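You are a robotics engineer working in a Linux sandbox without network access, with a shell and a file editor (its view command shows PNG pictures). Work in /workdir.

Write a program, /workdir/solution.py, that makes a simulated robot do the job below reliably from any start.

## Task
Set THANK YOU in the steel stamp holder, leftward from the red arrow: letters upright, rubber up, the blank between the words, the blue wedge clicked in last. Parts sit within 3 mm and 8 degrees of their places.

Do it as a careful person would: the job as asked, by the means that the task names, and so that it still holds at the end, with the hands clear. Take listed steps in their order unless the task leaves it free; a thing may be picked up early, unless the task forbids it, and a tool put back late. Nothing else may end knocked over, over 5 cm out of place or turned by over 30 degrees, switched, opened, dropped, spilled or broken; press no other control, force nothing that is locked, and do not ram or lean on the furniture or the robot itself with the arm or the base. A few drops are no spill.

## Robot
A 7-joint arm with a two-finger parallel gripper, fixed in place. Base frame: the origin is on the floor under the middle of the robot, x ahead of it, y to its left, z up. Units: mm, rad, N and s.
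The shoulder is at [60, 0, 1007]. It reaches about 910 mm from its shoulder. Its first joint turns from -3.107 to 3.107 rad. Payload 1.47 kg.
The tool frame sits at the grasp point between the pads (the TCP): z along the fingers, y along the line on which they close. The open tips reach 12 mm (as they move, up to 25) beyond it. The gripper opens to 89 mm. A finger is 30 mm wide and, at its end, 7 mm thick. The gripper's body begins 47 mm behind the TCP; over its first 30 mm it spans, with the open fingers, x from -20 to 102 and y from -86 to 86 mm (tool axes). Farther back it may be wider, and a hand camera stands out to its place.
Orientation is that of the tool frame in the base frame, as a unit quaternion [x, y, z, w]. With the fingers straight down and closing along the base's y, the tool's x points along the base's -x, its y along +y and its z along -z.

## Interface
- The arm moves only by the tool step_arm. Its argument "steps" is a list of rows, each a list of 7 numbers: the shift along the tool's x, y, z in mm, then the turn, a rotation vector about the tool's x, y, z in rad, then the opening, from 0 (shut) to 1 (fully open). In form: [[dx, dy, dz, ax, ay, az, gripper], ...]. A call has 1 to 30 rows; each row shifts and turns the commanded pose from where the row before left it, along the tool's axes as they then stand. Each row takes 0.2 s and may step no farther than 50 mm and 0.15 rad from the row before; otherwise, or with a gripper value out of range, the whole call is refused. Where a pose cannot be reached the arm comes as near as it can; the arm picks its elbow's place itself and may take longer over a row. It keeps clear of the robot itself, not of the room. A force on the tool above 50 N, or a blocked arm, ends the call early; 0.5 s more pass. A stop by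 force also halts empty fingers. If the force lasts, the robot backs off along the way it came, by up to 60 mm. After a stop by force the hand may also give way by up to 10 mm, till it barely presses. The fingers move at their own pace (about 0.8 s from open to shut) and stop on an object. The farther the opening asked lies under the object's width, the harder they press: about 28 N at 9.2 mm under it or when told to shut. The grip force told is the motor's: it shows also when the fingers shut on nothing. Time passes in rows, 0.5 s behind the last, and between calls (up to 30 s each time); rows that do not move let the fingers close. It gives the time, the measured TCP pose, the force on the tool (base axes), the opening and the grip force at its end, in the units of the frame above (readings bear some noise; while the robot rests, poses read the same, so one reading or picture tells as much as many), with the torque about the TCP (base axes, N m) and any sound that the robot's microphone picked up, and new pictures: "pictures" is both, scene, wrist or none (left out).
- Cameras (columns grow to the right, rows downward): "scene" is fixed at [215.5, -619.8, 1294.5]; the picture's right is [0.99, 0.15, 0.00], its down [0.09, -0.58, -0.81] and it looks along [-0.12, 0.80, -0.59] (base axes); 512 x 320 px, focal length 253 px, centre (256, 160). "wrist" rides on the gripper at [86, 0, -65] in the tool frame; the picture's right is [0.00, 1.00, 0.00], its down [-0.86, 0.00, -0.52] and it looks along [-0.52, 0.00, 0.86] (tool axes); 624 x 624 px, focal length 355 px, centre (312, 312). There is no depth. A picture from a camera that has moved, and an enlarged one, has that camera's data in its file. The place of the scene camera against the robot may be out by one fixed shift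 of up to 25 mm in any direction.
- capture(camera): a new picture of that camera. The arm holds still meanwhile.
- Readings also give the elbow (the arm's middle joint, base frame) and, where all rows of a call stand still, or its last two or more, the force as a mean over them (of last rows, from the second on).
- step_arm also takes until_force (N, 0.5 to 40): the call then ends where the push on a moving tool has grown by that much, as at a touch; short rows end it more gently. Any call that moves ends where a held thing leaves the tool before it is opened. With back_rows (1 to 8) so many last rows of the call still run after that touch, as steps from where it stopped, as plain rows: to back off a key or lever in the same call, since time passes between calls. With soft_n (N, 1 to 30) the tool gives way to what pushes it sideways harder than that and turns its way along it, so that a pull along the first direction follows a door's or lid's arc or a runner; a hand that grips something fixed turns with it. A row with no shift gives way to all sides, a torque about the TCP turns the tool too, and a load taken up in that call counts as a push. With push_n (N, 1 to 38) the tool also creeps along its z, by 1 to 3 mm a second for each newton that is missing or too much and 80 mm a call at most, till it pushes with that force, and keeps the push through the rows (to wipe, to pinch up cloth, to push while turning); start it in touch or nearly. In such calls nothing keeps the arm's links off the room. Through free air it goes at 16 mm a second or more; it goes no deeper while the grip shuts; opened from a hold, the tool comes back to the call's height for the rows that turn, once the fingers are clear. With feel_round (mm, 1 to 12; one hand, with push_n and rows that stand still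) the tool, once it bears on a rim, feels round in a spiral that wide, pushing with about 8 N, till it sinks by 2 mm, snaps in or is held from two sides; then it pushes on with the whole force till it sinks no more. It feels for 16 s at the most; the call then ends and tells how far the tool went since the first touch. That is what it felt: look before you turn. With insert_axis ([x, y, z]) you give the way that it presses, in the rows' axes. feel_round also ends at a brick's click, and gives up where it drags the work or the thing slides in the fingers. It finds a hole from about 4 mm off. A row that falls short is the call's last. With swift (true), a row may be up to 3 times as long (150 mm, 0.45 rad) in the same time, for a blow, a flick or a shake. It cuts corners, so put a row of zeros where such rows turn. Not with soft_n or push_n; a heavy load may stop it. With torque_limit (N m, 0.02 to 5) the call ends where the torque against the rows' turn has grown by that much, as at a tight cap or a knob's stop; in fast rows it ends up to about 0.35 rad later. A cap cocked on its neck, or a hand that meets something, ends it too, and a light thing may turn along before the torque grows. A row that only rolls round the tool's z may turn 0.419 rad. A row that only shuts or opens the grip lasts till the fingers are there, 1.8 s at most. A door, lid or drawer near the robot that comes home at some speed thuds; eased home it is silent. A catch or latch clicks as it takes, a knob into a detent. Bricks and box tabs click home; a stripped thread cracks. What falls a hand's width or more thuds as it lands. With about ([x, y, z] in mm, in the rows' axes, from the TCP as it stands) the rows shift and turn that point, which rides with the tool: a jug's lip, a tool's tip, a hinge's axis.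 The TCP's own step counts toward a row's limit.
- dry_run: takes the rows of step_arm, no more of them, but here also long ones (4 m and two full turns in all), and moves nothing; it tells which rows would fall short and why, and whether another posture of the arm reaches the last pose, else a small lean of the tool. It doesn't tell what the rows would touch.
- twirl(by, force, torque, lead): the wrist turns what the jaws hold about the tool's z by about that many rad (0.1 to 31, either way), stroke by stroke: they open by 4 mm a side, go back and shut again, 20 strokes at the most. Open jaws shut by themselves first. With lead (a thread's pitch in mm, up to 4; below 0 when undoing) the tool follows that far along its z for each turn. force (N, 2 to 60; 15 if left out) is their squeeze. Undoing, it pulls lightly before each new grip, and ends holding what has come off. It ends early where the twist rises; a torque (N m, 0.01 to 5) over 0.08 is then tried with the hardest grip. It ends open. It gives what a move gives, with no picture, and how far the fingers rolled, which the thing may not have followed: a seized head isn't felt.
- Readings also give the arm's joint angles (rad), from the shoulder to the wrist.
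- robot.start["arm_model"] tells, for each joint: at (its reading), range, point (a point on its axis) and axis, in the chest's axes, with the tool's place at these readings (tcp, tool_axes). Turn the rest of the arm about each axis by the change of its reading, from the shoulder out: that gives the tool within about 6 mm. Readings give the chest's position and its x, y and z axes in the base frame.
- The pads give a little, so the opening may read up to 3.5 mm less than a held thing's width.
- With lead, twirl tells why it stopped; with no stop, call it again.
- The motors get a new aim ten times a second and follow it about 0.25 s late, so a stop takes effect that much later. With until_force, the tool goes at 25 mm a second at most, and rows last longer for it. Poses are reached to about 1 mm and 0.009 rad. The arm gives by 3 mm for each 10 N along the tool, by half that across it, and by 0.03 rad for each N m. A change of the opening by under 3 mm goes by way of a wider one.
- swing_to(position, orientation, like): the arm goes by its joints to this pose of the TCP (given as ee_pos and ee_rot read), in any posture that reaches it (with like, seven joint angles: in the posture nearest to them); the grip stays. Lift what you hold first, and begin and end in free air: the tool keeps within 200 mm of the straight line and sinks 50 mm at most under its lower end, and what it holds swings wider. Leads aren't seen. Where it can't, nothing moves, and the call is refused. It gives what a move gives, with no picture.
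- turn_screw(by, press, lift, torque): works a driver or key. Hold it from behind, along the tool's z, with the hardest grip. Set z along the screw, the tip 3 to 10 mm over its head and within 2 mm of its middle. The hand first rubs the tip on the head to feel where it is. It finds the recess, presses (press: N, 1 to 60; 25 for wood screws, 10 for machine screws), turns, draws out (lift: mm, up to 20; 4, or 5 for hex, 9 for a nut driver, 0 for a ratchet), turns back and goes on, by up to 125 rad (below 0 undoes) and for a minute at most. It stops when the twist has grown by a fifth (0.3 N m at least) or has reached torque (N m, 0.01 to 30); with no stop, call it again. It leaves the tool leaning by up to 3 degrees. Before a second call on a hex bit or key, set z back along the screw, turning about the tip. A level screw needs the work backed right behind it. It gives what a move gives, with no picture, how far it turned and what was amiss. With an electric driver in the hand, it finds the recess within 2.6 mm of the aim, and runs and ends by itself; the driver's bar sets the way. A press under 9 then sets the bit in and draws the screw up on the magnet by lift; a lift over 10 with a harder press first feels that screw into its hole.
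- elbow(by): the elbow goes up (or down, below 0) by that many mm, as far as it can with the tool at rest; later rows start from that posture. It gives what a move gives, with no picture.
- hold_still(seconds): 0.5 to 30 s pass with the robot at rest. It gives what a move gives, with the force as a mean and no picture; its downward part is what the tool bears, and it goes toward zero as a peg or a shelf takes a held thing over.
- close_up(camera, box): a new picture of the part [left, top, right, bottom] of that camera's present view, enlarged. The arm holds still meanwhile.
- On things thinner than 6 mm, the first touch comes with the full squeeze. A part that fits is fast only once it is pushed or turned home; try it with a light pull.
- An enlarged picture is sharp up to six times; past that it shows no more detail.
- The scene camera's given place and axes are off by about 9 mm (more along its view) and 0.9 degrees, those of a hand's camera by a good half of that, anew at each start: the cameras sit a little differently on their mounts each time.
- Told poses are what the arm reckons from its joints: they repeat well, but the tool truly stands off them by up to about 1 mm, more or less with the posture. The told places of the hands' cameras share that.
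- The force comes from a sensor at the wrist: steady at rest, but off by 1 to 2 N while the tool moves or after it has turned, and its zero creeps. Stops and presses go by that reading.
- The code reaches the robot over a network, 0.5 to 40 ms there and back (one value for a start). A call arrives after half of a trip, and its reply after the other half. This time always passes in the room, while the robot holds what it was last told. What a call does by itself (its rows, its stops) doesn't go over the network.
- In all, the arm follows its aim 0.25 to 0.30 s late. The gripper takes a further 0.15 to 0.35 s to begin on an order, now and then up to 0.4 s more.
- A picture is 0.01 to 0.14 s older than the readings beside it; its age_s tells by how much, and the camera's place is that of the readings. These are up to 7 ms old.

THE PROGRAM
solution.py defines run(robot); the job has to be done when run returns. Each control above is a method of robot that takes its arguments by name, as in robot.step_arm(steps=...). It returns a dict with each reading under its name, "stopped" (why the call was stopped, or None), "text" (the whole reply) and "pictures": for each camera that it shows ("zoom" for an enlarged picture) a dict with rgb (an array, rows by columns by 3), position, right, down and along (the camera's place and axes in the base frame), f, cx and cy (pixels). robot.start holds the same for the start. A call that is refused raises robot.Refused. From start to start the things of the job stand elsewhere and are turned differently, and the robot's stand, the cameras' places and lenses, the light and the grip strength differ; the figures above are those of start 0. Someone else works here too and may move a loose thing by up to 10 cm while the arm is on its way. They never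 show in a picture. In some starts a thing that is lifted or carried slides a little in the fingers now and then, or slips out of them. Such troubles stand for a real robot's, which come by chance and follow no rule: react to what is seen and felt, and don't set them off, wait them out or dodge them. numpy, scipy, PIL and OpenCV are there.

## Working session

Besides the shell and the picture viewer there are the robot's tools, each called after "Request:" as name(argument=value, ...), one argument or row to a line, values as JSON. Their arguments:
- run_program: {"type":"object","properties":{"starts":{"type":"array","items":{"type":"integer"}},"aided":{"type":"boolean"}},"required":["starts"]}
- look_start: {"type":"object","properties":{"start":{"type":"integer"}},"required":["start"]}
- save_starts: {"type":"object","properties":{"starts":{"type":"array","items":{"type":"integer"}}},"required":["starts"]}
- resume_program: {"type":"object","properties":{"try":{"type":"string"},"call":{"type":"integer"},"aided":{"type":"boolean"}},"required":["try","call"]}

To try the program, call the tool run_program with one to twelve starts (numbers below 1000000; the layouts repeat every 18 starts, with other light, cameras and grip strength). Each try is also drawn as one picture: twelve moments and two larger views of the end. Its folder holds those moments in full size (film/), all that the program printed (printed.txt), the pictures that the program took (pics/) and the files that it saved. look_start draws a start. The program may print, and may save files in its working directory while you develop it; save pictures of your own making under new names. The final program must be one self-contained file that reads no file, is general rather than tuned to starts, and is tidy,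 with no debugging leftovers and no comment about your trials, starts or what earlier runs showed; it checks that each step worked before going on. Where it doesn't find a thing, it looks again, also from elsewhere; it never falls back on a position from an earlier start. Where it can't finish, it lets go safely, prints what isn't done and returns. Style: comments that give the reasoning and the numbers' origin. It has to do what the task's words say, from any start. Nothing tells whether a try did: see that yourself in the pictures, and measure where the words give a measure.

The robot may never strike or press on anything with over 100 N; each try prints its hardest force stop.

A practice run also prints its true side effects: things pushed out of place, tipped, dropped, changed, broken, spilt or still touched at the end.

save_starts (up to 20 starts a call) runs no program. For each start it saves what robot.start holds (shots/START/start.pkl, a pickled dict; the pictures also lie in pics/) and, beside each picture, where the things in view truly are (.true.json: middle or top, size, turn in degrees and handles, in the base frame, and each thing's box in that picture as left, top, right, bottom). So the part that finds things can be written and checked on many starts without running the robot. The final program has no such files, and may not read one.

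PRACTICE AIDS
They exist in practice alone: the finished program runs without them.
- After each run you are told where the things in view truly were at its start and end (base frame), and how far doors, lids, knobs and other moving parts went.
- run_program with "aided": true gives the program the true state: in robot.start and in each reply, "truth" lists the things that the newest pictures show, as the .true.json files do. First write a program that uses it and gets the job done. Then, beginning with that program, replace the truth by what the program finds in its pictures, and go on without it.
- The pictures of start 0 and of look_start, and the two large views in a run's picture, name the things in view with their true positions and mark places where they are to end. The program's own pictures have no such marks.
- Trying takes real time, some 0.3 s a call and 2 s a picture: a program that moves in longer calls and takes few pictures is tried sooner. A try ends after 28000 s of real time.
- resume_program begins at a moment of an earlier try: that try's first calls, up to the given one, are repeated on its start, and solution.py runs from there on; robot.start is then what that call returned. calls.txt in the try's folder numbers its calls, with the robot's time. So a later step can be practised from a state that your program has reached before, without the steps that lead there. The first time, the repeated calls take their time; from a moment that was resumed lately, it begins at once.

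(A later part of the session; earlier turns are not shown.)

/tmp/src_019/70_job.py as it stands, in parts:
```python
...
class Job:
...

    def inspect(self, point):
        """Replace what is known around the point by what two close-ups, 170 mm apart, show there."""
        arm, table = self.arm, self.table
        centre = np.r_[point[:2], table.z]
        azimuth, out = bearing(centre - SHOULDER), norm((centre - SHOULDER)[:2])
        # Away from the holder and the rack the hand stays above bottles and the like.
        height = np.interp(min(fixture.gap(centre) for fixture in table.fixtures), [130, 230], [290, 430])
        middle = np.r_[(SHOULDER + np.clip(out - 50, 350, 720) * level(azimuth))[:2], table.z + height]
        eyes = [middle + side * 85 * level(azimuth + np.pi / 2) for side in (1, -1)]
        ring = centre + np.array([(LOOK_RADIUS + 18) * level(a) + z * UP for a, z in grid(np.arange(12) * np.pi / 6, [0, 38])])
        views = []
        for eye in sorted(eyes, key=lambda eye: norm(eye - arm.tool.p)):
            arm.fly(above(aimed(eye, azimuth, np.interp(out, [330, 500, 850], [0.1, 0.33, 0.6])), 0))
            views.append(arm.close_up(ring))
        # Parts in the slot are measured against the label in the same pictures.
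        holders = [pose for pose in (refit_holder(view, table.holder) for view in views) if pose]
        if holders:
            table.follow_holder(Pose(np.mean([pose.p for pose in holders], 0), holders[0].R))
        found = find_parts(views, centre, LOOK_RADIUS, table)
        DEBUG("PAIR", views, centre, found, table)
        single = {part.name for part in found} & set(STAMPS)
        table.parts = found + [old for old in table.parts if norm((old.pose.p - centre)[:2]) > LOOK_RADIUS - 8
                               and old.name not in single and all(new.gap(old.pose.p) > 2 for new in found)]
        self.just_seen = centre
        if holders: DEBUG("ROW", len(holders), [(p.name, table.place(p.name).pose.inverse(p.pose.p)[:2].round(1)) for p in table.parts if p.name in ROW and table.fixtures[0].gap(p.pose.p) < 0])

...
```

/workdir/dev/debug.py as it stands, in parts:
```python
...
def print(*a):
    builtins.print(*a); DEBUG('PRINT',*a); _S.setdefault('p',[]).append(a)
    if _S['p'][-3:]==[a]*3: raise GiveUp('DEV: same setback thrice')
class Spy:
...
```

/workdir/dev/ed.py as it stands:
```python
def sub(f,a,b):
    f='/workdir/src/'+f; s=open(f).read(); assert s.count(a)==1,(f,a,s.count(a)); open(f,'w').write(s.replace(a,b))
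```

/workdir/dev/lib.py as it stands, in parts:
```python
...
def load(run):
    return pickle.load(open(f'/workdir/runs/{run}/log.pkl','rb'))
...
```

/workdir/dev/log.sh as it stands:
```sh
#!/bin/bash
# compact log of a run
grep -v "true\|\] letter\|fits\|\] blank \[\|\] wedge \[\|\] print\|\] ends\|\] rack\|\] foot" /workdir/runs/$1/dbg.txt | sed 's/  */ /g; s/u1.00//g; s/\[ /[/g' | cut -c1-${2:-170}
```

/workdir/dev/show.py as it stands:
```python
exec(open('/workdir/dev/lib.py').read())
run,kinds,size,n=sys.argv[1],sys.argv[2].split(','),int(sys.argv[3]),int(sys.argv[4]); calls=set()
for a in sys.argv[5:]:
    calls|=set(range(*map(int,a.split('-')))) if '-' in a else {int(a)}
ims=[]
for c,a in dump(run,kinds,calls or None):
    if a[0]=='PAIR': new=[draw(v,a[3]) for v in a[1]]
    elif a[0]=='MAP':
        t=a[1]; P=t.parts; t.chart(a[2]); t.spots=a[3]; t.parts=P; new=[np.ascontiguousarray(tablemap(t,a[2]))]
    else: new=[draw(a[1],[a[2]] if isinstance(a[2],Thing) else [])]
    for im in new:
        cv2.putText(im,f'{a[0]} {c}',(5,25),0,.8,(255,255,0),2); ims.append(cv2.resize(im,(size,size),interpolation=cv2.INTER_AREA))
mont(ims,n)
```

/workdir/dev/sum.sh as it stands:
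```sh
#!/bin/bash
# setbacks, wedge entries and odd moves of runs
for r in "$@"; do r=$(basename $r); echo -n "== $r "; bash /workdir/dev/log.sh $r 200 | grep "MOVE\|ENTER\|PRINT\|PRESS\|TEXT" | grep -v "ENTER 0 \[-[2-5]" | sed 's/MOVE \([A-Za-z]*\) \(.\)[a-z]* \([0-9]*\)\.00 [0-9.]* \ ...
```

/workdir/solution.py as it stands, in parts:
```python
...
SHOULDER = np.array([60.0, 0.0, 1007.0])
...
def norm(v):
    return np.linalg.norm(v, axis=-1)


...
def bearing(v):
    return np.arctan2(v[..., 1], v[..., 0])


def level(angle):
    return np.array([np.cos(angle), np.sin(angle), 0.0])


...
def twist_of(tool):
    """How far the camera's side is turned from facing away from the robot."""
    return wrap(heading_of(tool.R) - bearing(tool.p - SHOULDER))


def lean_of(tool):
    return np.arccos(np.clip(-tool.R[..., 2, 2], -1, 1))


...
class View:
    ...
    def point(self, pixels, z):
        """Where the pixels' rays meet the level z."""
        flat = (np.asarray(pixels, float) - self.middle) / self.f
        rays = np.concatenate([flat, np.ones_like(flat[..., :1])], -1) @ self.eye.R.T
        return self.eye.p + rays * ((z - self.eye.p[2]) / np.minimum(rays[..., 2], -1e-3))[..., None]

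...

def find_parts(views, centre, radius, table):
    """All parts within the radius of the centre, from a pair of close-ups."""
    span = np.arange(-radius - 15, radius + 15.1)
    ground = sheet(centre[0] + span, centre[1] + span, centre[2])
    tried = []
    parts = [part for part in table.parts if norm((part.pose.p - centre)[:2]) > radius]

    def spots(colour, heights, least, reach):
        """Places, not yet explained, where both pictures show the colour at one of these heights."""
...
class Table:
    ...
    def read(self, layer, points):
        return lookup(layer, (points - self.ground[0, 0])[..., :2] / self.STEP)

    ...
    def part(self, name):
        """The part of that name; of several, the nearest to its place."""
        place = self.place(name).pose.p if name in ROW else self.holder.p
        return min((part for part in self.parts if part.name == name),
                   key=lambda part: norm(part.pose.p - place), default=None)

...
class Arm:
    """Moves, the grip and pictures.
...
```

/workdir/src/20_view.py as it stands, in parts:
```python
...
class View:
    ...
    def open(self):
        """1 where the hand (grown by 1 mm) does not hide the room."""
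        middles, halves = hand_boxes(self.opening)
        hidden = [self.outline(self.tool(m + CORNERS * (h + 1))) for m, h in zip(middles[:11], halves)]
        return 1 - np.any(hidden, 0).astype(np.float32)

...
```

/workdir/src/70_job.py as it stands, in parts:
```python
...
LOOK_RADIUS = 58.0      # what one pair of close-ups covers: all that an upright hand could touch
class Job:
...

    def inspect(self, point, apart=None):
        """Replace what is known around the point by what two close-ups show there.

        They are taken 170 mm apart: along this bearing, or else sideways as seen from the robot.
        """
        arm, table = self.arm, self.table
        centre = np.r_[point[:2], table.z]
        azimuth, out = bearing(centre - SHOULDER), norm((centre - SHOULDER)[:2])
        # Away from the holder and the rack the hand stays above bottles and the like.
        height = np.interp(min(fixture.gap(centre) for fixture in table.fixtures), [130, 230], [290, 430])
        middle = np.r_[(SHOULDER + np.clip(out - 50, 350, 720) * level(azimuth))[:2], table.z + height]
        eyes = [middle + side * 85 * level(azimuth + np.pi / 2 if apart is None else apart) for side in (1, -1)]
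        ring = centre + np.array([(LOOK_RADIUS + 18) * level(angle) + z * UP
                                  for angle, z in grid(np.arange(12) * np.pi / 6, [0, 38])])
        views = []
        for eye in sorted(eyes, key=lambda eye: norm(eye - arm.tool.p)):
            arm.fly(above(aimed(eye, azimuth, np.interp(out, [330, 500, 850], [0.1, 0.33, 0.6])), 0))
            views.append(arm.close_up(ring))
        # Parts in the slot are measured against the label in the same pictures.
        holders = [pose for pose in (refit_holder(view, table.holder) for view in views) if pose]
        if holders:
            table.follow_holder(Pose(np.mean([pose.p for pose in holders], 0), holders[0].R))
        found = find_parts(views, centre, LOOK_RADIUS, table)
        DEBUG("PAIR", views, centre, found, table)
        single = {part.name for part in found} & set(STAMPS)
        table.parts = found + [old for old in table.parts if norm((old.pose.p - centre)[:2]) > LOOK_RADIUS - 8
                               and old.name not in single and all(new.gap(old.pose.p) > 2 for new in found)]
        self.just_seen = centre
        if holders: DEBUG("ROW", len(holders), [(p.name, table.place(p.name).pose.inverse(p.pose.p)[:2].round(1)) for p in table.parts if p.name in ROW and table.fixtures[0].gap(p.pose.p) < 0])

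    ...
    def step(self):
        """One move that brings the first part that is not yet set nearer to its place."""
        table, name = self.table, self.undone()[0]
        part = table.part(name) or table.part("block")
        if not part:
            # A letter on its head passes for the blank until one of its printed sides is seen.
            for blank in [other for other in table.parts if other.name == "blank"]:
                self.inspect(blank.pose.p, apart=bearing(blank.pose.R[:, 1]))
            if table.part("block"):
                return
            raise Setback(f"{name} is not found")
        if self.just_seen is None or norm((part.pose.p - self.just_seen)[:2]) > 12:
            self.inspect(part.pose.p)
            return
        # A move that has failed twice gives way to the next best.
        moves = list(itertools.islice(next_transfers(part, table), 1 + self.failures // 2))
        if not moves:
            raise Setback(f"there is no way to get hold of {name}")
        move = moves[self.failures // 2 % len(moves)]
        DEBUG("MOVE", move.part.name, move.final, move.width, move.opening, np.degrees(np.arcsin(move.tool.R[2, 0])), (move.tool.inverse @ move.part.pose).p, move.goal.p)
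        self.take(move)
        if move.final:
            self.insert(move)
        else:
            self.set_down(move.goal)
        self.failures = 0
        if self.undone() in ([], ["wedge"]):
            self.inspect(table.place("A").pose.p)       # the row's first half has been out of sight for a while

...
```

Request:
run_program(
  starts=[53,54,55,56,57,58],
  aided=true,
)

```text
start 53: the program ran to its end; ended at 1126 s after 777 calls; force stops 0; side effects: none; picture: runs/050_start53/film.png
truly, at the start (base frame, mm): letter t block middle [350.0, 97.0, 777.0], turned 180.0 degrees; letter h block middle [741.0, 12.0, 777.0], turned -53.0 degrees; letter a block middle [681.0, 28.0, 777.0], turned 136.0 degrees; letter n block middle [472.0, 76.0, 785.0], turned -45.0 degrees; letter k block middle [616.0, -17.0, 777.0], turned -38.0 degrees; blank stamp block middle [482.0, 154.0, 784.0], turned -45.0 degrees; letter y block middle [345.0, 260.0, 777.0], turned -60.0 degrees; letter o block middle [492.0, 232.0, 785.0], turned -45.0 degrees; letter u block middle [485.0, -21.0, 777.0], turned -177.0 degrees; blue wedge middle [584.0, 52.0, 786.0], turned -45.0 degrees
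truly, at the end (base frame, mm): letter t block middle [407.0, 293.0, 783.0], turned -45.0 degrees; letter h block middle [394.0, 306.0, 783.0], turned 135.0 degrees; letter a block middle [381.0, 319.0, 783.0], turned -45.0 degrees; letter n block middle [369.0, 332.0, 783.0], turned 135.0 degrees; letter k block middle [356.0, 344.0, 783.0], turned -45.0 degrees; blank stamp block middle [343.0, 357.0, 782.0], turned 135.0 degrees; letter y block middle [331.0, 370.0, 783.0], turned -45.0 degrees; letter o block middle [318.0, 383.0, 783.0], turned -45.0 degrees; letter u block middle [305.0, 395.0, 783.0], turned -45.0 degrees; blue wedge middle [292.0, 408.0, 784.0], turned 135.0 degrees; steel stamp holder middle [347.0, 346.0, 769.0], turned -45.0 degrees; letter f block middle [405.0, 144.0, 785.0], turned -45.0 degrees; letter l block middle [526.0, 198.0, 785.0], turned -45.0 degrees; letter e block middle [516.0, 120.0, 785.0], turned -45.0 degrees; letter stamp rack middle [516.0, 120.0, 767.0], turned -45.0 degrees; bread tile middle [552.0, 492.0, 762.0], turned -46.0 degrees
truly, parts that move: inner tile bottom flap turns from 180 (shut) to 0 (open) degrees: 12.1 at the start, 12.1 to 12.1 on the way, 12.1 at the end; inner tile left flap turns from 180 (shut) to 0 (open) degrees: 16.1 at the start, 16.1 to 16.1 on the way, 16.1 at the end; outer tile bottom flap turns from 180 (shut) to 0 (open) degrees: 10.1 at the start, 10.1 to 10.1 on the way, 10.1 at the end; outer tile right flap turns from 180 (shut) to 0 (open) degrees: 14.1 at the start, 14.1 to 14.1 on the way, 14.1 at the end; outer tile left flap turns from 180 (shut) to 0 (open) degrees: 9.1 at the start, 9.1 to 9.1 on the way, 9.1 at the end; inner tile right flap turns from 180 (shut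) to 0 (open) degrees: 28.1 at the start, 28.1 to 28.1 on the way, 28.1 at the end
Looking again: a move fell short (dropped 1).
Looking again: a move fell short (dropped 2).
Looking again: a move fell short (dropped 3).
Looking again: a move fell short (dropped 4).
Looking again: a move fell short (dropped 5).
Looking again: a move fell short (dropped 6).
THANK YOU is set and the wedge has clicked in.

start 54: the program ran to its end; ended at 1321 s after 875 calls; force stops 0; side effects: none; picture: runs/050_start54/film.png
truly, at the start (base frame, mm): letter t block middle [514.0, 37.0, 777.0], turned 134.0 degrees; letter h block middle [594.0, -20.0, 777.0], turned -66.0 degrees; letter a block middle [452.0, 71.0, 777.0], turned 176.0 degrees; letter n block middle [581.0, 33.0, 777.0], turned 76.0 degrees; letter k block middle [599.0, 238.0, 785.0], turned -45.0 degrees; blank stamp block middle [282.0, 323.0, 776.0], turned 116.0 degrees; letter y block middle [310.0, 240.0, 777.0], turned 154.0 degrees; letter o block middle [497.0, 340.0, 785.0], turned -45.0 degrees; letter u block middle [417.0, 121.0, 777.0], turned -79.0 degrees; blue wedge middle [640.0, 59.0, 778.0], turned -167.0 degrees; letter f block middle [410.0, 252.0, 785.0], turned -45.0 degrees; letter l block middle [531.0, 306.0, 785.0], turned -45.0 degrees; steel stamp holder middle [346.0, 417.0, 769.0], turned -45.0 degrees; letter e block middle [521.0, 228.0, 785.0], turned -45.0 degrees; letter stamp rack middle [521.0, 228.0, 767.0], turned -45.0 degrees; inner tile bottom flap middle [526.0, 538.0, 763.0], turned to 12.1 degrees (shut 180.0, open 0.0)
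truly, at the end (base frame, mm): letter t block middle [407.0, 364.0, 783.0], turned -45.0 degrees; letter h block middle [394.0, 377.0, 783.0], turned -45.0 degrees; letter a block middle [381.0, 389.0, 783.0], turned -45.0 degrees; letter n block middle [369.0, 402.0, 783.0], turned -45.0 degrees; letter k block middle [356.0, 415.0, 783.0], turned -45.0 degrees; blank stamp block middle [343.0, 427.0, 782.0], turned -45.0 degrees; letter y block middle [330.0, 440.0, 783.0], turned -45.0 degrees; letter o block middle [317.0, 453.0, 783.0], turned -45.0 degrees; letter u block middle [304.0, 465.0, 783.0], turned -45.0 degrees; blue wedge middle [291.0, 478.0, 784.0], turned -45.0 degrees; steel stamp holder middle [346.0, 417.0, 769.0], turned -45.0 degrees; letter f block middle [410.0, 252.0, 785.0], turned -45.0 degrees; letter l block middle [532.0, 306.0, 785.0], turned -45.0 degrees; letter e block middle [522.0, 228.0, 785.0], turned -45.0 degrees; letter stamp rack middle [522.0, 228.0, 767.0], turned -45.0 degrees; bread tile middle [552.0, 563.0, 762.0], turned -46.0 degrees
truly, parts that move: inner tile bottom flap turns from 180 (shut) to 0 (open) degrees: 12.1 at the start, 12.1 to 12.1 on the way, 12.1 at the end; inner tile left flap turns from 180 (shut) to 0 (open) degrees: 16.1 at the start, 16.1 to 16.1 on the way, 16.1 at the end; outer tile bottom flap turns from 180 (shut) to 0 (open) degrees: 10.1 at the start, 10.1 to 10.1 on the way, 10.1 at the end; inner tile right flap turns from 180 (shut) to 0 (open) degrees: 28.1 at the start, 28.1 to 28.1 on the way, 28.1 at the end
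Looking again: a move fell short (dropped 1).
Looking again: a move fell short (dropped 2).
Looking again: a move fell short (dropped 3).
Looking again: a move fell short (dropped 4).
Looking again: a move fell short (dropped 5).
Looking again: a move fell short (dropped 6).
Looking again: a move fell short (dropped 7).
Looking again: a move fell short (dropped 8).
THANK YOU is set and the wedge has clicked in.

start 55: the program ran to its end; ended at 1548 s after 1178 calls; force stops 0; side effects: none; picture: runs/050_start55/film.png
truly, at the start (base frame, mm): letter t block middle [617.0, 101.0, 777.0], turned 126.0 degrees; letter h block middle [346.0, 349.0, 777.0], turned -21.0 degrees; letter a block middle [506.0, 155.0, 777.0], turned 67.0 degrees; letter n block middle [464.0, 203.0, 777.0], turned -132.0 degrees; letter k block middle [450.0, 249.0, 777.0], turned 90.0 degrees; blank stamp block middle [553.0, 296.0, 784.0], turned -45.0 degrees; letter y block middle [562.0, 109.0, 777.0], turned -144.0 degrees; letter o block middle [521.0, 397.0, 777.0], turned -50.0 degrees; letter u block middle [727.0, 203.0, 777.0], turned -65.0 degrees; blue wedge middle [712.0, 115.0, 778.0], turned -151.0 degrees; letter e block middle [587.0, 262.0, 785.0], turned -45.0 degrees; letter stamp rack middle [587.0, 262.0, 767.0], turned -45.0 degrees; letter f block middle [475.0, 286.0, 785.0], turned -45.0 degrees; letter l block middle [597.0, 340.0, 785.0], turned -45.0 degrees
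truly, at the end (base frame, mm): letter t block middle [477.0, 435.0, 783.0], turned -45.0 degrees; letter h block middle [464.0, 448.0, 783.0], turned -45.0 degrees; letter a block middle [452.0, 461.0, 783.0], turned -46.0 degrees; letter k block middle [450.0, 249.0, 777.0], turned 90.0 degrees; blank stamp block middle [553.0, 296.0, 784.0], turned -45.0 degrees; letter y block middle [562.0, 109.0, 777.0], turned -144.0 degrees; letter o block middle [322.0, 432.0, 777.0], turned -60.0 degrees; letter u block middle [727.0, 203.0, 777.0], turned -65.0 degrees; blue wedge middle [712.0, 115.0, 778.0], turned -151.0 degrees; letter e block middle [587.0, 262.0, 785.0], turned -45.0 degrees; letter f block middle [475.0, 286.0, 785.0], turned -45.0 degrees; letter stamp rack middle [587.0, 262.0, 767.0], turned -45.0 degrees; letter l block middle [597.0, 340.0, 785.0], turned -45.0 degrees; printed box card middle [752.0, 370.0, 762.0], turned -63.0 degrees; steel stamp holder middle [417.0, 488.0, 769.0], turned -45.0 degrees
truly, parts that move: inner tile bottom flap turns from 180 (shut) to 0 (open) degrees: 12.1 at the start, 12.1 to 12.1 on the way, 12.1 at the end; inner tile left flap turns from 180 (shut) to 0 (open) degrees: 16.1 at the start, 16.1 to 16.1 on the way, 16.1 at the end; inner tile right flap turns from 180 (shut) to 0 (open) degrees: 28.1 at the start, 28.1 to 28.1 on the way, 28.1 at the end; outer tile bottom flap turns from 180 (shut) to 0 (open) degrees: 10.1 at the start, 10.1 to 10.1 on the way, 10.1 at the end; outer tile left flap turns from 180 (shut) to 0 (open) degrees: 9.1 at the start, 9.1 to 9.1 on the way, 9.1 at the end; outer tile right flap turns from 180 (shut) to 0 (open) degrees: 14.1 at the start, 14.1 to 14.1 on the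 way, 14.1 at the end
Looking again: a move fell short (dropped 1).
Looking again: a move fell short (dropped 2).
Looking again: a move fell short (dropped 3).
Looking again: a move fell short (stopped in row 1: the held thing left the tool; the commanded pose is now the measured one).
Looking again: a move fell short (dropped 4).
Looking again: a move fell short (dropped 5).
Looking again: a move fell short (dropped 6).
Looking again: a move fell short (dropped 7).
Looking again: a move fell short (dropped 8).
Not finished: too many steps failed.  Not set: N, K, blank, Y, O, U, wedge.

start 56: the program ran to its end; ended at 1252 s after 882 calls; force stops 0; side effects: none; picture: runs/050_start56/film.png
truly, at the start (base frame, mm): letter t block middle [757.0, 35.0, 777.0], turned 81.0 degrees; letter h block middle [367.0, 193.0, 777.0], turned 141.0 degrees; letter a block middle [518.0, 37.0, 777.0], turned -126.0 degrees; letter n block middle [460.0, 211.0, 777.0], turned -91.0 degrees; letter k block middle [536.0, 1.0, 777.0], turned -49.0 degrees; blank stamp block middle [553.0, 154.0, 784.0], turned -45.0 degrees; letter y block middle [588.0, -43.0, 777.0], turned 152.0 degrees; letter o block middle [315.0, 267.0, 777.0], turned 42.0 degrees; letter u block middle [684.0, -62.0, 777.0], turned -109.0 degrees; blue wedge middle [655.0, 53.0, 786.0], turned -45.0 degrees; letter f block middle [475.0, 144.0, 785.0], turned -45.0 degrees; letter e block middle [587.0, 120.0, 785.0], turned -45.0 degrees; letter stamp rack middle [587.0, 120.0, 767.0], turned -45.0 degrees
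truly, at the end (base frame, mm): letter t block middle [477.0, 293.0, 783.0], turned -45.0 degrees; letter h block middle [465.0, 306.0, 783.0], turned 135.0 degrees; letter a block middle [452.0, 319.0, 783.0], turned -45.0 degrees; letter n block middle [439.0, 332.0, 783.0], turned -45.0 degrees; letter k block middle [427.0, 344.0, 783.0], turned -45.0 degrees; blank stamp block middle [414.0, 357.0, 782.0], turned 135.0 degrees; letter y block middle [401.0, 370.0, 783.0], turned -45.0 degrees; letter o block middle [388.0, 383.0, 783.0], turned 135.0 degrees; letter u block middle [376.0, 395.0, 783.0], turned -45.0 degrees; blue wedge middle [363.0, 408.0, 784.0], turned 135.0 degrees; steel stamp holder middle [417.0, 347.0, 769.0], turned -45.0 degrees; letter f block middle [475.0, 144.0, 785.0], turned -45.0 degrees; letter l block middle [597.0, 198.0, 785.0], turned -45.0 degrees; letter e block middle [587.0, 120.0, 785.0], turned -45.0 degrees; letter stamp rack middle [587.0, 120.0, 767.0], turned -45.0 degrees; grey craft mat middle [672.0, 460.0, 761.0], turned -45.0 degrees
truly, parts that move: inner tile bottom flap turns from 180 (shut) to 0 (open) degrees: 12.1 at the start, 12.1 to 12.1 on the way, 12.1 at the end; inner tile left flap turns from 180 (shut) to 0 (open) degrees: 16.1 at the start, 16.1 to 16.1 on the way, 16.1 at the end; outer tile bottom flap turns from 180 (shut) to 0 (open) degrees: 10.1 at the start, 10.1 to 10.1 on the way, 10.1 at the end; outer tile right flap turns from 180 (shut) to 0 (open) degrees: 14.1 at the start, 14.1 to 14.1 on the way, 14.1 at the end; outer tile left flap turns from 180 (shut) to 0 (open) degrees: 9.1 at the start, 9.1 to 9.1 on the way, 9.1 at the end; outer tile top flap turns from 180 (shut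) to 0 (open) degrees: 30.1 at the start, 30.1 to 30.1 on the way, 30.1 at the end
Looking again: a move fell short (dropped 1).
Looking again: a move fell short (dropped 2).
Looking again: N is not where it was.
Looking again: a move fell short (dropped 3).
Looking again: a move fell short (dropped 4).
Looking again: a move fell short (dropped 5).
Looking again: a move fell short (dropped 6).
Looking again: a move fell short (dropped 7).
Looking again: a move fell short (dropped 8).
THANK YOU is set and the wedge has clicked in.

start 57: the program ran to its end; ended at 485 s after 373 calls; force stops 0; side effects: none; picture: runs/050_start57/film.png
truly, at the start (base frame, mm): letter t block middle [651.0, -6.0, 777.0], turned 112.0 degrees; letter h block middle [526.0, 77.0, 769.0], turned 143.0 degrees; letter a block middle [550.0, 53.0, 777.0], turned 107.0 degrees; letter n block middle [480.0, 129.0, 777.0], turned -112.0 degrees; letter k block middle [763.0, 43.0, 777.0], turned 112.0 degrees; blank stamp block middle [805.0, 81.0, 776.0], turned 10.0 degrees; letter y block middle [468.0, 279.0, 777.0], turned -87.0 degrees; letter o block middle [829.0, 38.0, 777.0], turned -74.0 degrees; letter u block middle [401.0, 319.0, 777.0], turned -98.0 degrees; blue wedge middle [690.0, 88.0, 786.0], turned -45.0 degrees; steel stamp holder middle [452.0, 382.0, 769.0], turned -45.0 degrees; letter f block middle [510.0, 180.0, 785.0], turned -45.0 degrees; letter l block middle [632.0, 234.0, 785.0], turned -45.0 degrees; letter e block middle [622.0, 156.0, 785.0], turned -45.0 degrees
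truly, at the end (base frame, mm): letter h block middle [259.0, 494.0, 769.0], turned -131.0 degrees; letter a block middle [550.0, 53.0, 777.0], turned 107.0 degrees; letter n block middle [480.0, 129.0, 777.0], turned -112.0 degrees; letter k block middle [763.0, 43.0, 777.0], turned 112.0 degrees; blank stamp block middle [805.0, 81.0, 776.0], turned 10.0 degrees; letter y block middle [468.0, 279.0, 777.0], turned -87.0 degrees; letter o block middle [829.0, 38.0, 777.0], turned -74.0 degrees; letter u block middle [401.0, 319.0, 777.0], turned -98.0 degrees; blue wedge middle [690.0, 88.0, 786.0], turned -45.0 degrees; steel stamp holder middle [452.0, 382.0, 769.0], turned -45.0 degrees; bread tile middle [600.0, 645.0, 762.0], turned -51.0 degrees; bread tile middle [657.0, 528.0, 762.0], turned -46.0 degrees; letter f block middle [510.0, 180.0, 785.0], turned -45.0 degrees
truly, parts that move: inner tile bottom flap turns from 180 (shut) to 0 (open) degrees: 12.1 at the start, 12.1 to 12.1 on the way, 12.1 at the end; inner tile left flap turns from 180 (shut) to 0 (open) degrees: 16.1 at the start, 16.1 to 16.1 on the way, 16.1 at the end; outer tile bottom flap turns from 180 (shut) to 0 (open) degrees: 10.1 at the start, 10.1 to 10.1 on the way, 10.1 at the end
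Looking again: a move fell short (dropped 1).
Looking again: the fingers did not shut on block as they should.
Looking again: a move fell short (dropped 2).
Looking again: a move fell short (dropped 3).
Looking again: a move fell short (out of reach).
Looking again: a move fell short (out of reach).
Looking again: a move fell short (out of reach).
Not finished: DEV: same setback thrice.  Not set: H, A, N, K, blank, Y, O, U, wedge.

start 58: the program ran to its end; ended at 1020 s after 691 calls; force stops 0; side effects: none; picture: runs/050_start58/film.png
truly, at the start (base frame, mm): letter t block middle [844.0, 11.0, 777.0], turned -36.0 degrees; letter h block middle [737.0, 129.0, 785.0], turned -45.0 degrees; letter a block middle [748.0, -117.0, 777.0], turned -148.0 degrees; letter n block middle [675.0, -45.0, 777.0], turned 127.0 degrees; letter k block middle [554.0, 44.0, 777.0], turned 38.0 degrees; blank stamp block middle [794.0, -75.0, 776.0], turned 91.0 degrees; letter y block middle [637.0, -21.0, 777.0], turned 165.0 degrees; letter o block middle [540.0, 200.0, 777.0], turned 170.0 degrees; letter u block middle [727.0, 51.0, 785.0], turned -45.0 degrees; blue wedge middle [761.0, 17.0, 786.0], turned -45.0 degrees
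truly, at the end (base frame, mm): letter t block middle [584.0, 258.0, 783.0], turned -45.0 degrees; letter h block middle [571.0, 271.0, 783.0], turned 135.0 degrees; letter a block middle [558.0, 283.0, 783.0], turned -45.0 degrees; letter n block middle [545.0, 296.0, 783.0], turned -45.0 degrees; letter k block middle [533.0, 309.0, 783.0], turned -45.0 degrees; blank stamp block middle [520.0, 321.0, 782.0], turned -45.0 degrees; letter y block middle [507.0, 334.0, 783.0], turned -45.0 degrees; letter o block middle [494.0, 347.0, 783.0], turned 135.0 degrees; letter u block middle [482.0, 360.0, 783.0], turned -45.0 degrees; blue wedge middle [469.0, 373.0, 784.0], turned -45.0 degrees; steel stamp holder middle [523.0, 311.0, 769.0], turned -45.0 degrees; letter f block middle [581.0, 109.0, 785.0], turned -45.0 degrees; letter l block middle [703.0, 163.0, 785.0], turned -45.0 degrees; inner tile bottom flap middle [703.0, 432.0, 763.0], turned to 12.1 degrees (shut 180.0, open 0.0); letter e block middle [693.0, 85.0, 785.0], turned -45.0 degrees; letter stamp rack middle [693.0, 85.0, 767.0], turned -45.0 degrees
truly, parts that move: inner tile bottom flap turns from 180 (shut) to 0 (open) degrees: 12.1 at the start, 12.1 to 12.1 on the way, 12.1 at the end; inner tile left flap turns from 180 (shut) to 0 (open) degrees: 16.1 at the start, 16.1 to 16.1 on the way, 16.1 at the end; outer tile bottom flap turns from 180 (shut) to 0 (open) degrees: 10.1 at the start, 10.1 to 10.1 on the way, 10.1 at the end
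Looking again: a move fell short (dropped 1).
Looking again: a move fell short (dropped 2).
Looking again: a move fell short (dropped 3).
Looking again: a move fell short (dropped 4).
Looking again: a move fell short (dropped 5).
Looking again: a move fell short (dropped 6).
THANK YOU is set and the wedge has clicked in.
```

```bash
cd /workdir; bash dev/sum.sh runs/050_start55 runs/050_start57 | sed 's/!!: a move fell short (dropped [0-9])\.//g'; echo; grep "letter n block" runs/050_start55/dbg.txt | tail -2; bash dev/log.sh 050_start57 260 | tail -16;  grep -h "out of reach\|fall short" runs/050_start5[34568]/dbg.txt runs/049*/dbg.txt | cut -c1-150 | grep -v "robot's body"
```

```text
== 050_start55 |T |H DROP H carry !!: a move fell short (dropped 1) |H T22p-14 |A DROP A carry !!: a move fell short (dropped 2) |block F22p62 |A DROP A carry !!: a move fell short (dropped 3) |A |N !!: a move fell short (stopped in |N DROP N carry !!: a move fell short (dropped 4) |O F18p-14 |block F22p28 |block F22p-28 |N DROP N insert !!: a move fell short (dropped 5) TEXT dry_run would fall short: row 1 (row 1: the arm would meet the robot's body; short by 53.0 mm and 0.0 rad; no clear posture reaches the last pose from here; it does with the tool turned by  TEXT dry_run would fall short: row 1 (row 1: the arm would meet the robot's body; short by 113.0 mm and 0.0 rad; no clear posture reaches the last pose from here; it does with the tool turned by TEXT dry_run would fall short: row 1 (row 1: the arm would meet the robot's body; short by 131.0 mm and 0.0 rad; no clear posture reaches the last pose from here; it does with the tool turned by |block F18p56 |block F18p62 |N DROP N insert !!: a move fell short (dropped 6) |block F34p-0 DROP block carry !!: a move fell short (dropped 7)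 |block F22p62 |N DROP N carry !!: a move fell short (dropped 8) Not finished: too many steps failed. Not set 
== 050_start57 |T DROP T insert !!: a move fell short (dropped 1) |block F22p-0 !!: the fingers did not shut on b |block F18p-14 DROP block carry !!: a move fell short (dropped 2) |block F18p56 |T |block F34p-0 |block F22p62 DROP block carry !!: a move fell short (dropped 3) |block F22p62 out of reach, approached as far as the arm can: row 2 (row 2: the arm is stretched; short by 7.0 mm and 0.15 rad) !!: a move fell short (out of rea TEXT dry_run would fall short: row 2 (row 2: joint 6 at its end (1 is at the shoulder); short by 21.0 mm and 0.41 rad; another posture of the arm reaches the last pose) out of reach, approached as far as the arm can: row 1 (row 1: joint 6 at its end (1 is at the shoulder); short by 11.0 mm and 0.07 rad) !!: a move fell short (out of rea TEXT dry_run would fall short: row 2 (row 2: joint 6 at its end (1 is at the shoulder); short by 29.0 mm and 0.41 rad; another posture of the arm reaches the last pose) out of reach, approached as far as the arm can: row 1 (row 1: joint 6 at its end (1 is at the shoulder); short by 22.0 mm and 0.0 rad) !!: a move fell short (out of rea TEXT dry_run would fall short: row 2 (row 2: joint 6 at its end (1 is at the shoulder); short by 33.0 mm and 0.41 rad; another posture of the arm reaches the last pose) out of reach, approached as far as the arm can: row 1 (row 1: joint 6 at its end (1 is at the shoulder); short by 24.0 mm and 0.0 rad) out of reach, approached as far as the arm can: row 2 (row 2: joint 6 at its end (1 is at the shoulder); short by 11.0 mm and 0.07 rad) Not finished: DEV: same setback thrice. Not  

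[799]    true letter n block 240.00 611.00 839.00 -31.00 0
[801]    true letter n block 253.00 599.00 777.00 -27.00 0
[348] PAIR [274.12 560.78 759.01] block[274.1 560.4 768. ]y38u-0.00 
[348] MOVE block False 22.00 34.00 62.00 [-11.94 0. 26.45] [275.95 465.31 776.01]
[351] GLANCE block[273.8 559.8 768. ]y39u-0.00 [-0.33 0.29 -0.62] [0. -0. 0.36] 0.97 33.60
[358] TEXT step_arm out of reach, approached as far as the arm can: row 2 (row 2: the arm is stretched; short by 7.0 mm and 0.105 rad)
[358] PRINT Looking again: a move fell short (out of reach).
[360] TEXT dry_run would fall short: row 2 (row 2: joint 6 at its end (1 is at the shoulder); short by 21.0 mm and 0.401 rad; another posture of the arm reaches the last pose)
[361] TEXT step_arm out of reach, approached as far as the arm can: row 1 (row 1: joint 6 at its end (1 is at the shoulder); short by 11.0 mm and 0.017 rad)
[361] PRINT Looking again: a move fell short (out of reach).
[363] TEXT dry_run would fall short: row 2 (row 2: joint 6 at its end (1 is at the shoulder); short by 29.0 mm and 0.401 rad; another posture of the arm reaches the last pose)
[364] TEXT step_arm out of reach, approached as far as the arm can: row 1 (row 1: joint 6 at its end (1 is at the shoulder); short by 22.0 mm and 0.0 rad)
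[364] PRINT Looking again: a move fell short (out of reach).
[366] TEXT dry_run would fall short: row 2 (row 2: joint 6 at its end (1 is at the shoulder); short by 33.0 mm and 0.401 rad; another posture of the arm reaches the last pose)
[367] TEXT step_arm out of reach, approached as far as the arm can: row 1 (row 1: joint 6 at its end (1 is at the shoulder); short by 24.0 mm and 0.0 rad)
[373] TEXT step_arm out of reach, approached as far as the arm can: row 2 (row 2: joint 6 at its end (1 is at the shoulder); short by 11.0 mm and 0.017 rad)
[373] PRINT Not finished: DEV: same setback thrice. Not set: H, A, N, K, blank, Y, O, U, wedge.
[373] CPU 47.21
```

```bash
cd /workdir && bash dev/log.sh 050_start55 150 | grep -A16 "dropped 8" ; grep "^\[1176\]\|^\[1177\]\|^\[1173\]" runs/050_start55/dbg.txt | cut -c1-230;  python3 - <<'E'
import pickle,glob,numpy as np
np.set_printoptions(precision=3,suppress=True)
s=pickle.load(open(sorted(glob.glob('/workdir/shots/*/start.pkl'))[0],'rb'))
m=s['arm_model']
print(m if len(str(m))<2000 else m.keys())
E
```

```text
[802] PRINT Looking again: a move fell short (dropped 8).
[805] REFUSED swing_to it found no way there; nothing moved
[816] MAP 37
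[820] PAIR [451.64 459.33 759.05] H[464. 447.3 782.1]y134 T[477. 434.3 782.1]y-45 A[451.2 460. 782.1]y-46 
[820] ROW 2 H [-0.5 0.2] T [-0.1 0.2] A [-0.5 0. ]
[824] PAIR [388.06 523.04 759.05] 
[824] ROW 2 H [-0.5 0.2] T [-0.1 0.2] A [-0.5 0. ]
[828] PAIR [769.43 340.07 759.05] 
[832] PAIR [384.1 208.74 759.05] 
[836] PAIR [266.1 333.4 759.05] 
[840] PAIR [585.37 260.3 759.05] E[586.5 261. 784.1]y-45 blank[552.4 295. 783.1]y136 
[844] PAIR [552.42 295.04 759.05] blank[552. 294.9 783.1]y135 block[586. 260.8 783.1]y135 
[848] PAIR [585.98 260.77 759.05] E[586.7 261. 784.1]y-45 blank[552.6 295.2 783.1]y135 
[852] PAIR [552.64 295.19 759.05] blank[552.1 295. 783.1]y135 block[585.4 260.4 783.1]y135 
[856] PAIR [585.4 260.41 759.05] E[586.5 261.2 784.1]y-45 blank[552.4 295.3 783.1]y136 
[860] PAIR [552.39 295.29 759.05] blank[552.1 294.9 783.1]y135 block[585.4 260.3 783.1]y134 
[864] PAIR [585.44 260.31 759.05] E[586.7 261.1 784.1]y-45 blank[552.7 295.3 783.1]y135 
[1176] letter [587.15 260.73 759.05] E 0.98 F 0.79 E 0.72
[1176] blank [553.15 295.73 759.05] 1.66 1.55 1.19 1.13 1.08 1.03 0.95 0.90 1.65 [0.   0.01 1.  ] [-0.06 -0.23  0.51] [0.96 0.79] [0.93 0.75] [0.96 0.79] [0.94 0.75]
[1176] print 1.0034041
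[1176] PAIR   [586.15 260.73 759.05] E[586.6 261.  784.1]y-45u1.00 blank[552.5 295.1 783.1]y136u1.00 
{'at': [-0.62256, -0.51505, 0.27297, 2.17625, 0.13352, 1.46485, 2.74261], 'range': [[-3.05433, 3.05433], [-2.02458, 2.05949], [-3.05433, 3.05433], [-0.05236, 3.15905], [-3.05433, 3.05433], [-1.65806, 3.10669], [-3.05433, 3.05433]], 'point': [[60.0, 0.0, 0.0], [60.0, 0.0, 0.0], [-57.3, 84.2, 255.0], [-13.3, 70.0, 279.9], [312.2, -55.5, 320.2], [312.2, -55.5, 320.2], [382.3, -85.0, 223.2]], 'axis': [[0.0, 0.0, 1.0], [0.5831, 0.8124, 0.0], [-0.4002, 0.2872, 0.8703], [0.3709, 0.9191, -0.1328], [0.9168, -0.3852, -0.1053], [0.3873, 0.922, -0.0004], [0.0002, -0.0006, -1.0]], 'slides': [False, False, False, False, False, False, False], 'tcp': [382.3, -85.1, 73.4], 'tool_axes': [[-1.0, -0.0013, -0.0002], [-0.0013, 1.0, -0.0006], [0.0002, -0.0006, -1.0]]}
```

```bash
cd /workdir && grep "^\[844\]" runs/050_start55/dbg.txt | cut -c1-200; grep -n "block\[58[4-7]" runs/050_start55/dbg.txt | head -2 | cut -c1-200;  grep -c "block\[[^]]*\]y[-0-9]*u1.00" runs/04[5-9]*/dbg.txt runs/050*/dbg.txt runs/03[45]*/dbg.txt | grep -v ":0"; c=$(grep -m1 "block\[58[4-7]" runs/050_start55/dbg.txt | sed 's/^\[\([0-9]*\)\].*/\1/'); grep "^\[$c\]" runs/050_start55/dbg.txt | cut -c1-200; python3 dev/show.py 050_start55 PAIR 420 4 $c 844
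```

```text
[844] letter [586.42 260.04 759.05] E 0.66 F 0.61 F 0.42
[844] blank [552.42 294.04 759.05] 1.61 1.48 1.38 1.32 1.30 1.18 1.09 1.04 1.60 [-0.01  0.02  1.  ] [-0.21 -0.36  0.36] [0.96 0.83] [0.93 0.82] [0.96 0.84] [0.95 0.82]
[844] print 1.0039937
[844] blank [579.42 264.04 759.05] 1.04 0.97 0.89 0.80 0.76 0.73 0.72 0.72 1.05 [0.01 0.09 1.  ] [-0.93 -0.59  0.55] [0.94 0.77] [0.92 0.78] [0.95 0.8 ] [0.96 0.76]
[844] PAIR   [552.42 295.04 759.05] blank[552.  294.9 783.1]y135u1.00 block[586.  260.8 783.1]y135u1.00 
426:[612] PAIR   [552.68 295.07 759.05] blank[552.2 294.9 783.1]y135u1.00 block[585.4 260.3 783.1]y134u1.00 
438:[624] PAIR   [552.55 295.07 759.05] blank[552.1 294.9 783.1]y135u1.00 block[585.4 260.3 783.1]y134u1.00 
runs/045_start46/dbg.txt:1
runs/045_start47/dbg.txt:3
runs/045_start48/dbg.txt:6
runs/045_start49/dbg.txt:2
runs/045_start50/dbg.txt:2
runs/046_start112/dbg.txt:1
runs/049_start49/dbg.txt:3
runs/050_start53/dbg.txt:2
runs/050_start54/dbg.txt:4
runs/050_start55/dbg.txt:48
runs/050_start56/dbg.txt:2
runs/050_start57/dbg.txt:1
runs/050_start58/dbg.txt:1
runs/034_start31/dbg.txt:1
runs/035_start37/dbg.txt:1
runs/035_start39/dbg.txt:1
runs/035_start43/dbg.txt:2
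runs/035_start44/dbg.txt:1
[612] letter [586.68 260.07 759.05] E 0.66 F 0.61 F 0.42
[612] blank [552.68 294.07 759.05] 1.62 1.49 1.39 1.30 1.30 1.09 1.09 1.03 1.61 [-0.01  0.02  1.  ] [-0.24 -0.42  0.78] [0.96 0.82] [0.93 0.83] [0.96 0.84] [0.94 0.84]
[612] print 1.0094769
[612] blank [579.68 265.07 759.05] 1.03 0.98 0.84 0.79 0.78 0.74 0.71 0.71 1.05 [0.01 0.09 1.  ] [-0.28 -0.01  1.12] [0.83 0.7 ] [0.93 0.72] [0.95 0.8 ] [0.95 0.76]
[612] PAIR   [552.68 295.07 759.05] blank[552.2 294.9 783.1]y135u1.00 block[585.4 260.3 783.1]y134u1.00 
```

View /workdir/dev/a.png

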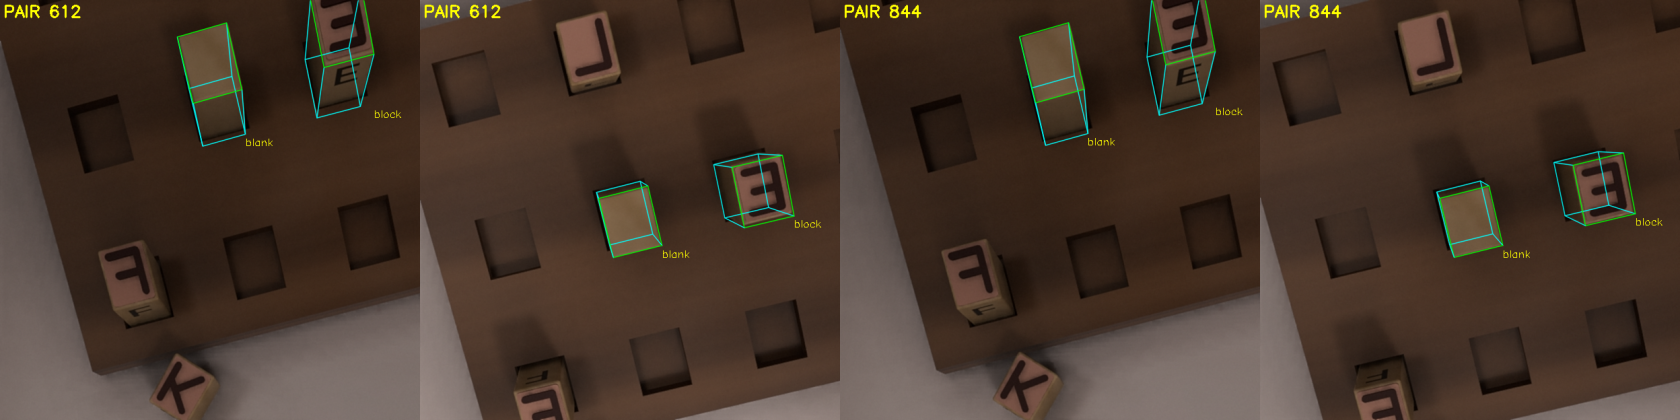

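```bash
cd /workdir && grep "PAIR" runs/04[5-9]*/dbg.txt runs/050_start5[34678]/dbg.txt runs/03[45]*/dbg.txt | grep "block\[[^]]*\]y[-0-9]*u1.00" | cut -c1-200; bash dev/log.sh 050_start55 150 | grep -A52 "dropped 5" | grep -v "REFUSED\|TEXT\|ROW" | cut -c1-130 | sed 's/ 759.05//'; grep -B3 "dropped 5" runs/050_start55/dbg.txt | grep "letter n"
```

```text
runs/045_start49/dbg.txt:[69] PAIR   [174.96 374.66 759.94] block[217.  409.3 775.9]y45u1.00 
runs/035_start37/dbg.txt:[75] PAIR   [425.72 168.66 759.3 ] block[465.1 201.4 775.3]y47u1.00 
runs/035_start43/dbg.txt:[41] PAIR   [484.09  76.49 759.66] A[471.4  68.6 776.7]y22u1.00 blank[504.   35.9 775.7]y138u1.00 block[541.5  75.3 789.7]y135u1.00 
[514] PRINT Looking again: a move fell short (dropped 5).
[526] MAP 44
[530] PAIR [451.37 459.82] H[464.1 446.8 782.1]y135 A[451.7 459.9 782.1]y-45 T[477.1 434.3 782.1]y-45 
[534] PAIR [387.87 523.6] 
[538] PAIR [376.1 362.74] blank[379.4 363.5 775.1]y134 
[542] PAIR [306.1 306.07] 
[546] PAIR [433.43 204.07] K[449.5 248.4 776.1]y89 
[550] PAIR [603.43 608.74] 
[554] PAIR [452.1 250.74] F[475. 284.7 784.1]y-45 K[449.4 248.5 776.1]y89 
[558] PAIR [555.43 729.4] 
[562] PAIR [202.77 861.4] 
[566] PAIR [746.77 480.07] 
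[570] PAIR [650.1 640.74] 
[574] PAIR [810.1 366.74] 
[578] PAIR [730.1 578.07] 
[582] PAIR [396.1 -149.26] 
[596] PAIR [-183.23 847.4] 
[600] PAIR [132.1 248.74] 
[608] PAIR [379.38 363.52] block[379.2 363. 775.1]y133u-1.00 
[612] PAIR [552.68 295.07] blank[552.2 294.9 783.1]y135 block[585.4 260.3 783.1]y134 
[616] PAIR [379.24 363.04] blank[379.3 363.6 775.1]y134 
[620] PAIR [585.42 260.34] E[586.6 260.9 784.1]y-45 blank[552.6 295.1 783.1]y135 
[624] PAIR [552.55 295.07] blank[552.1 294.9 783.1]y135 block[585.4 260.3 783.1]y134 
[628] PAIR [379.29 363.65] block[379.2 363.2 775.1]y133u-1.00 
[628] MOVE block False 18.00 30.00 56.00 [-6.02 0. 29.26] [240.1 610.74 770.05]
[631] GLANCE block[379. 363.8 775.1]y134u-1.00 [0.17 -0.57 0.25] [0. 0. 1.05] 0.94 29.90
[641] HAND block[240.6 611.1 830.5]y90u0.02 [0.76 0.1 0.88] -1.27 18.00
[643] DOWN [-0.7 0.36 0.49]
[651] PAIR [239.38 611.12] block[241.8 610.9 770.1]y90u-0.00 
[651] MOVE block False 18.00 30.00 62.00 [-10.17 0. 25.51] [240.1 610.74 776.05]
[654] GLANCE block[241.5 610.9 770.1]y90u-0.00 [-0.14 -0.05 -0.26] [-0. 0. -0.52] 0.86 30.20
[662] HAND block[239.7 610.6 838.5]y90 [0.16 0.7 0.36] -0.32 18.00
[664] DOWN [1.07 -0.54 0.59]
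[672] PAIR [241.1 610.23] N[241.5 610.5 776.1]y90 
[672] MOVE N True 22.00 34.00 0.00 [-9. 0. 25.2] [438.59 472.39 782.05]
[675] GLANCE N[241.7 610.2 776.1]y90 [-0.3 0.24 0. ] [0. 0. 0.04] 0.95 33.80
[682] LABEL [0.48 0.36 0. ] -45.11
[683] HAND N[461.8 406.9 847.3]y135 [-0.06 -0.49 0.06] 0.22 22.00
[683] ROOM [2.4]
[684] PRINT DROP N insert
[685] PRINT Looking again: a move fell short (dropped 6).
[697] MAP 30
[701] PAIR [450.94 459.83] H[464.2 447.5 782.1]y135 T[477.1 434.4 782.1]y-45 A[451.3 460.2 782.1]y-46 
[513]    true letter n block 379.00 364.00 777.00 134.00 180
```

```bash
cd /workdir && python3 - <<'E'
exec(open('dev/ed.py').read())
sub('70_job.py','''            # A letter on its head passes for the blank until one of its printed sides is seen.
            for blank in [other for other in table.parts if other.name == "blank"]:
                self.inspect(blank.pose.p, apart=bearing(blank.pose.R[:, 1]))
            if table.part("block"):
                return
''','')
sub('70_job.py','''    def inspect(self, point, apart=None):
        """Replace what is known around the point by what two close-ups show there.

        They are taken 170 mm apart: along this bearing, or else sideways as seen from the robot.
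        """''','''    def inspect(self, point):
        """Look afresh at all that stands around the point."""
        def blanks():
            return [part.pose for part in self.table.parts if part.name == "blank"]

        self.look_around(point, LOOK_RADIUS, bearing(point - SHOULDER) + np.pi / 2)
        # There is but one blank; a letter on its head passes for another until a printed side is seen.
        for pose in sorted(blanks(), key=lambda pose: norm(pose.p - point)):
            if len(blanks()) > 1:
                self.look_around(pose.p, 15, bearing(pose.R[:, 1]))
        self.just_seen = point

    def look_around(self, point, radius, apart):
        """Replace what is known within the radius by what two close-ups show, 170 mm apart on this bearing."""''')
sub('70_job.py','level(azimuth + np.pi / 2 if apart is None else apart)','level(apart)')
sub('70_job.py','[(LOOK_RADIUS + 18) * level','[(radius + 18) * level')
sub('70_job.py','find_parts(views, centre, LOOK_RADIUS, table)','find_parts(views, centre, radius, table)')
sub('70_job.py','norm((old.pose.p - centre)[:2]) > LOOK_RADIUS - 8','norm((old.pose.p - centre)[:2]) > radius - 8')
sub('70_job.py','''        self.just_seen = centre
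''','')
E
sed -n 348,362p runs/050_start57/calls.txt | tr '\n' ';'
cat > dev/slip.py <<'E'

def run(robot):
    robot=Spy(robot)
    arm=Arm(robot); arm.grip=0.0
    builtins.print(arm.tool.p, twist_of(arm.tool), lean_of(arm.tool), arm.reply['joint angles'], arm.reply['elbow'])
E
cat src/*.py dev/debug.py dev/slip.py > solution.py
```

```text
348 441.6 s close_up;349 445.2 s swing_to;350 446.7 s step_arm;351 446.8 s close_up;352 450.2 s step_arm;353 451.8 s step_arm;354 453.4 s step_arm;355 454.7 s step_arm;356 454.8 s dry_run;357 457.4 s step_arm;358 458.4 s step_arm;359 459.2 s step_arm;360 459.2 s dry_run;361 460.2 s step_arm;362 461.0 s step_arm;
```

Request:
resume_program(
  try="050_start57",
  call=357,
)

```text
start 57: the program ran to its end; ended at 457 s after 1 calls; force stops 0; side effects: type h is still touched; picture: runs/051_start57/film.png
truly, at the start (base frame, mm): letter t block middle [651.0, -6.0, 777.0], turned 112.0 degrees; letter h block middle [526.0, 77.0, 769.0], turned 143.0 degrees; letter a block middle [550.0, 53.0, 777.0], turned 107.0 degrees; letter n block middle [480.0, 129.0, 777.0], turned -112.0 degrees; letter k block middle [763.0, 43.0, 777.0], turned 112.0 degrees; blank stamp block middle [805.0, 81.0, 776.0], turned 10.0 degrees; letter y block middle [468.0, 279.0, 777.0], turned -87.0 degrees; letter o block middle [829.0, 38.0, 777.0], turned -74.0 degrees; letter u block middle [401.0, 319.0, 777.0], turned -98.0 degrees; blue wedge middle [690.0, 88.0, 786.0], turned -45.0 degrees; steel stamp holder middle [452.0, 382.0, 769.0], turned -45.0 degrees; letter f block middle [510.0, 180.0, 785.0], turned -45.0 degrees; letter l block middle [632.0, 234.0, 785.0], turned -45.0 degrees; letter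 e block middle [622.0, 156.0, 785.0], turned -45.0 degrees
truly, at the end (base frame, mm): letter h block middle [267.0, 509.0, 844.0], turned -132.0 degrees; letter a block middle [550.0, 53.0, 777.0], turned 107.0 degrees; letter n block middle [480.0, 129.0, 777.0], turned -112.0 degrees; letter k block middle [763.0, 43.0, 777.0], turned 112.0 degrees; blank stamp block middle [805.0, 81.0, 776.0], turned 10.0 degrees; letter y block middle [468.0, 279.0, 777.0], turned -87.0 degrees; letter o block middle [829.0, 38.0, 777.0], turned -74.0 degrees; letter u block middle [401.0, 319.0, 777.0], turned -98.0 degrees; blue wedge middle [690.0, 88.0, 786.0], turned -45.0 degrees; steel stamp holder middle [452.0, 382.0, 769.0], turned -45.0 degrees; bread tile middle [600.0, 645.0, 762.0], turned -51.0 degrees; bread tile middle [657.0, 528.0, 762.0], turned -46.0 degrees; letter f block middle [510.0, 180.0, 785.0], turned -45.0 degrees; grey craft mat middle [707.0, 495.0, 761.0], turned -45.0 degrees
truly, parts that move: outer tile bottom flap turns from 180 (shut) to 0 (open) degrees: 10.1 at the start, 10.1 to 10.1 on the way, 10.1 at the end; outer tile right flap turns from 180 (shut) to 0 (open) degrees: 14.1 at the start, 14.1 to 14.1 on the way, 14.1 at the end; outer tile left flap turns from 180 (shut) to 0 (open) degrees: 9.1 at the start, 9.1 to 9.1 on the way, 9.1 at the end; outer tile top flap turns from 180 (shut) to 0 (open) degrees: 30.1 at the start, 30.1 to 30.1 on the way, 30.1 at the end
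[273.9 517.6 868.9] -0.3168888987692431 0.004469882956845829 [1.018, 1.129, 0.611, 0.67, 2.592, -1.442, -2.62] [182.9, 257.0, 1093.0]
```

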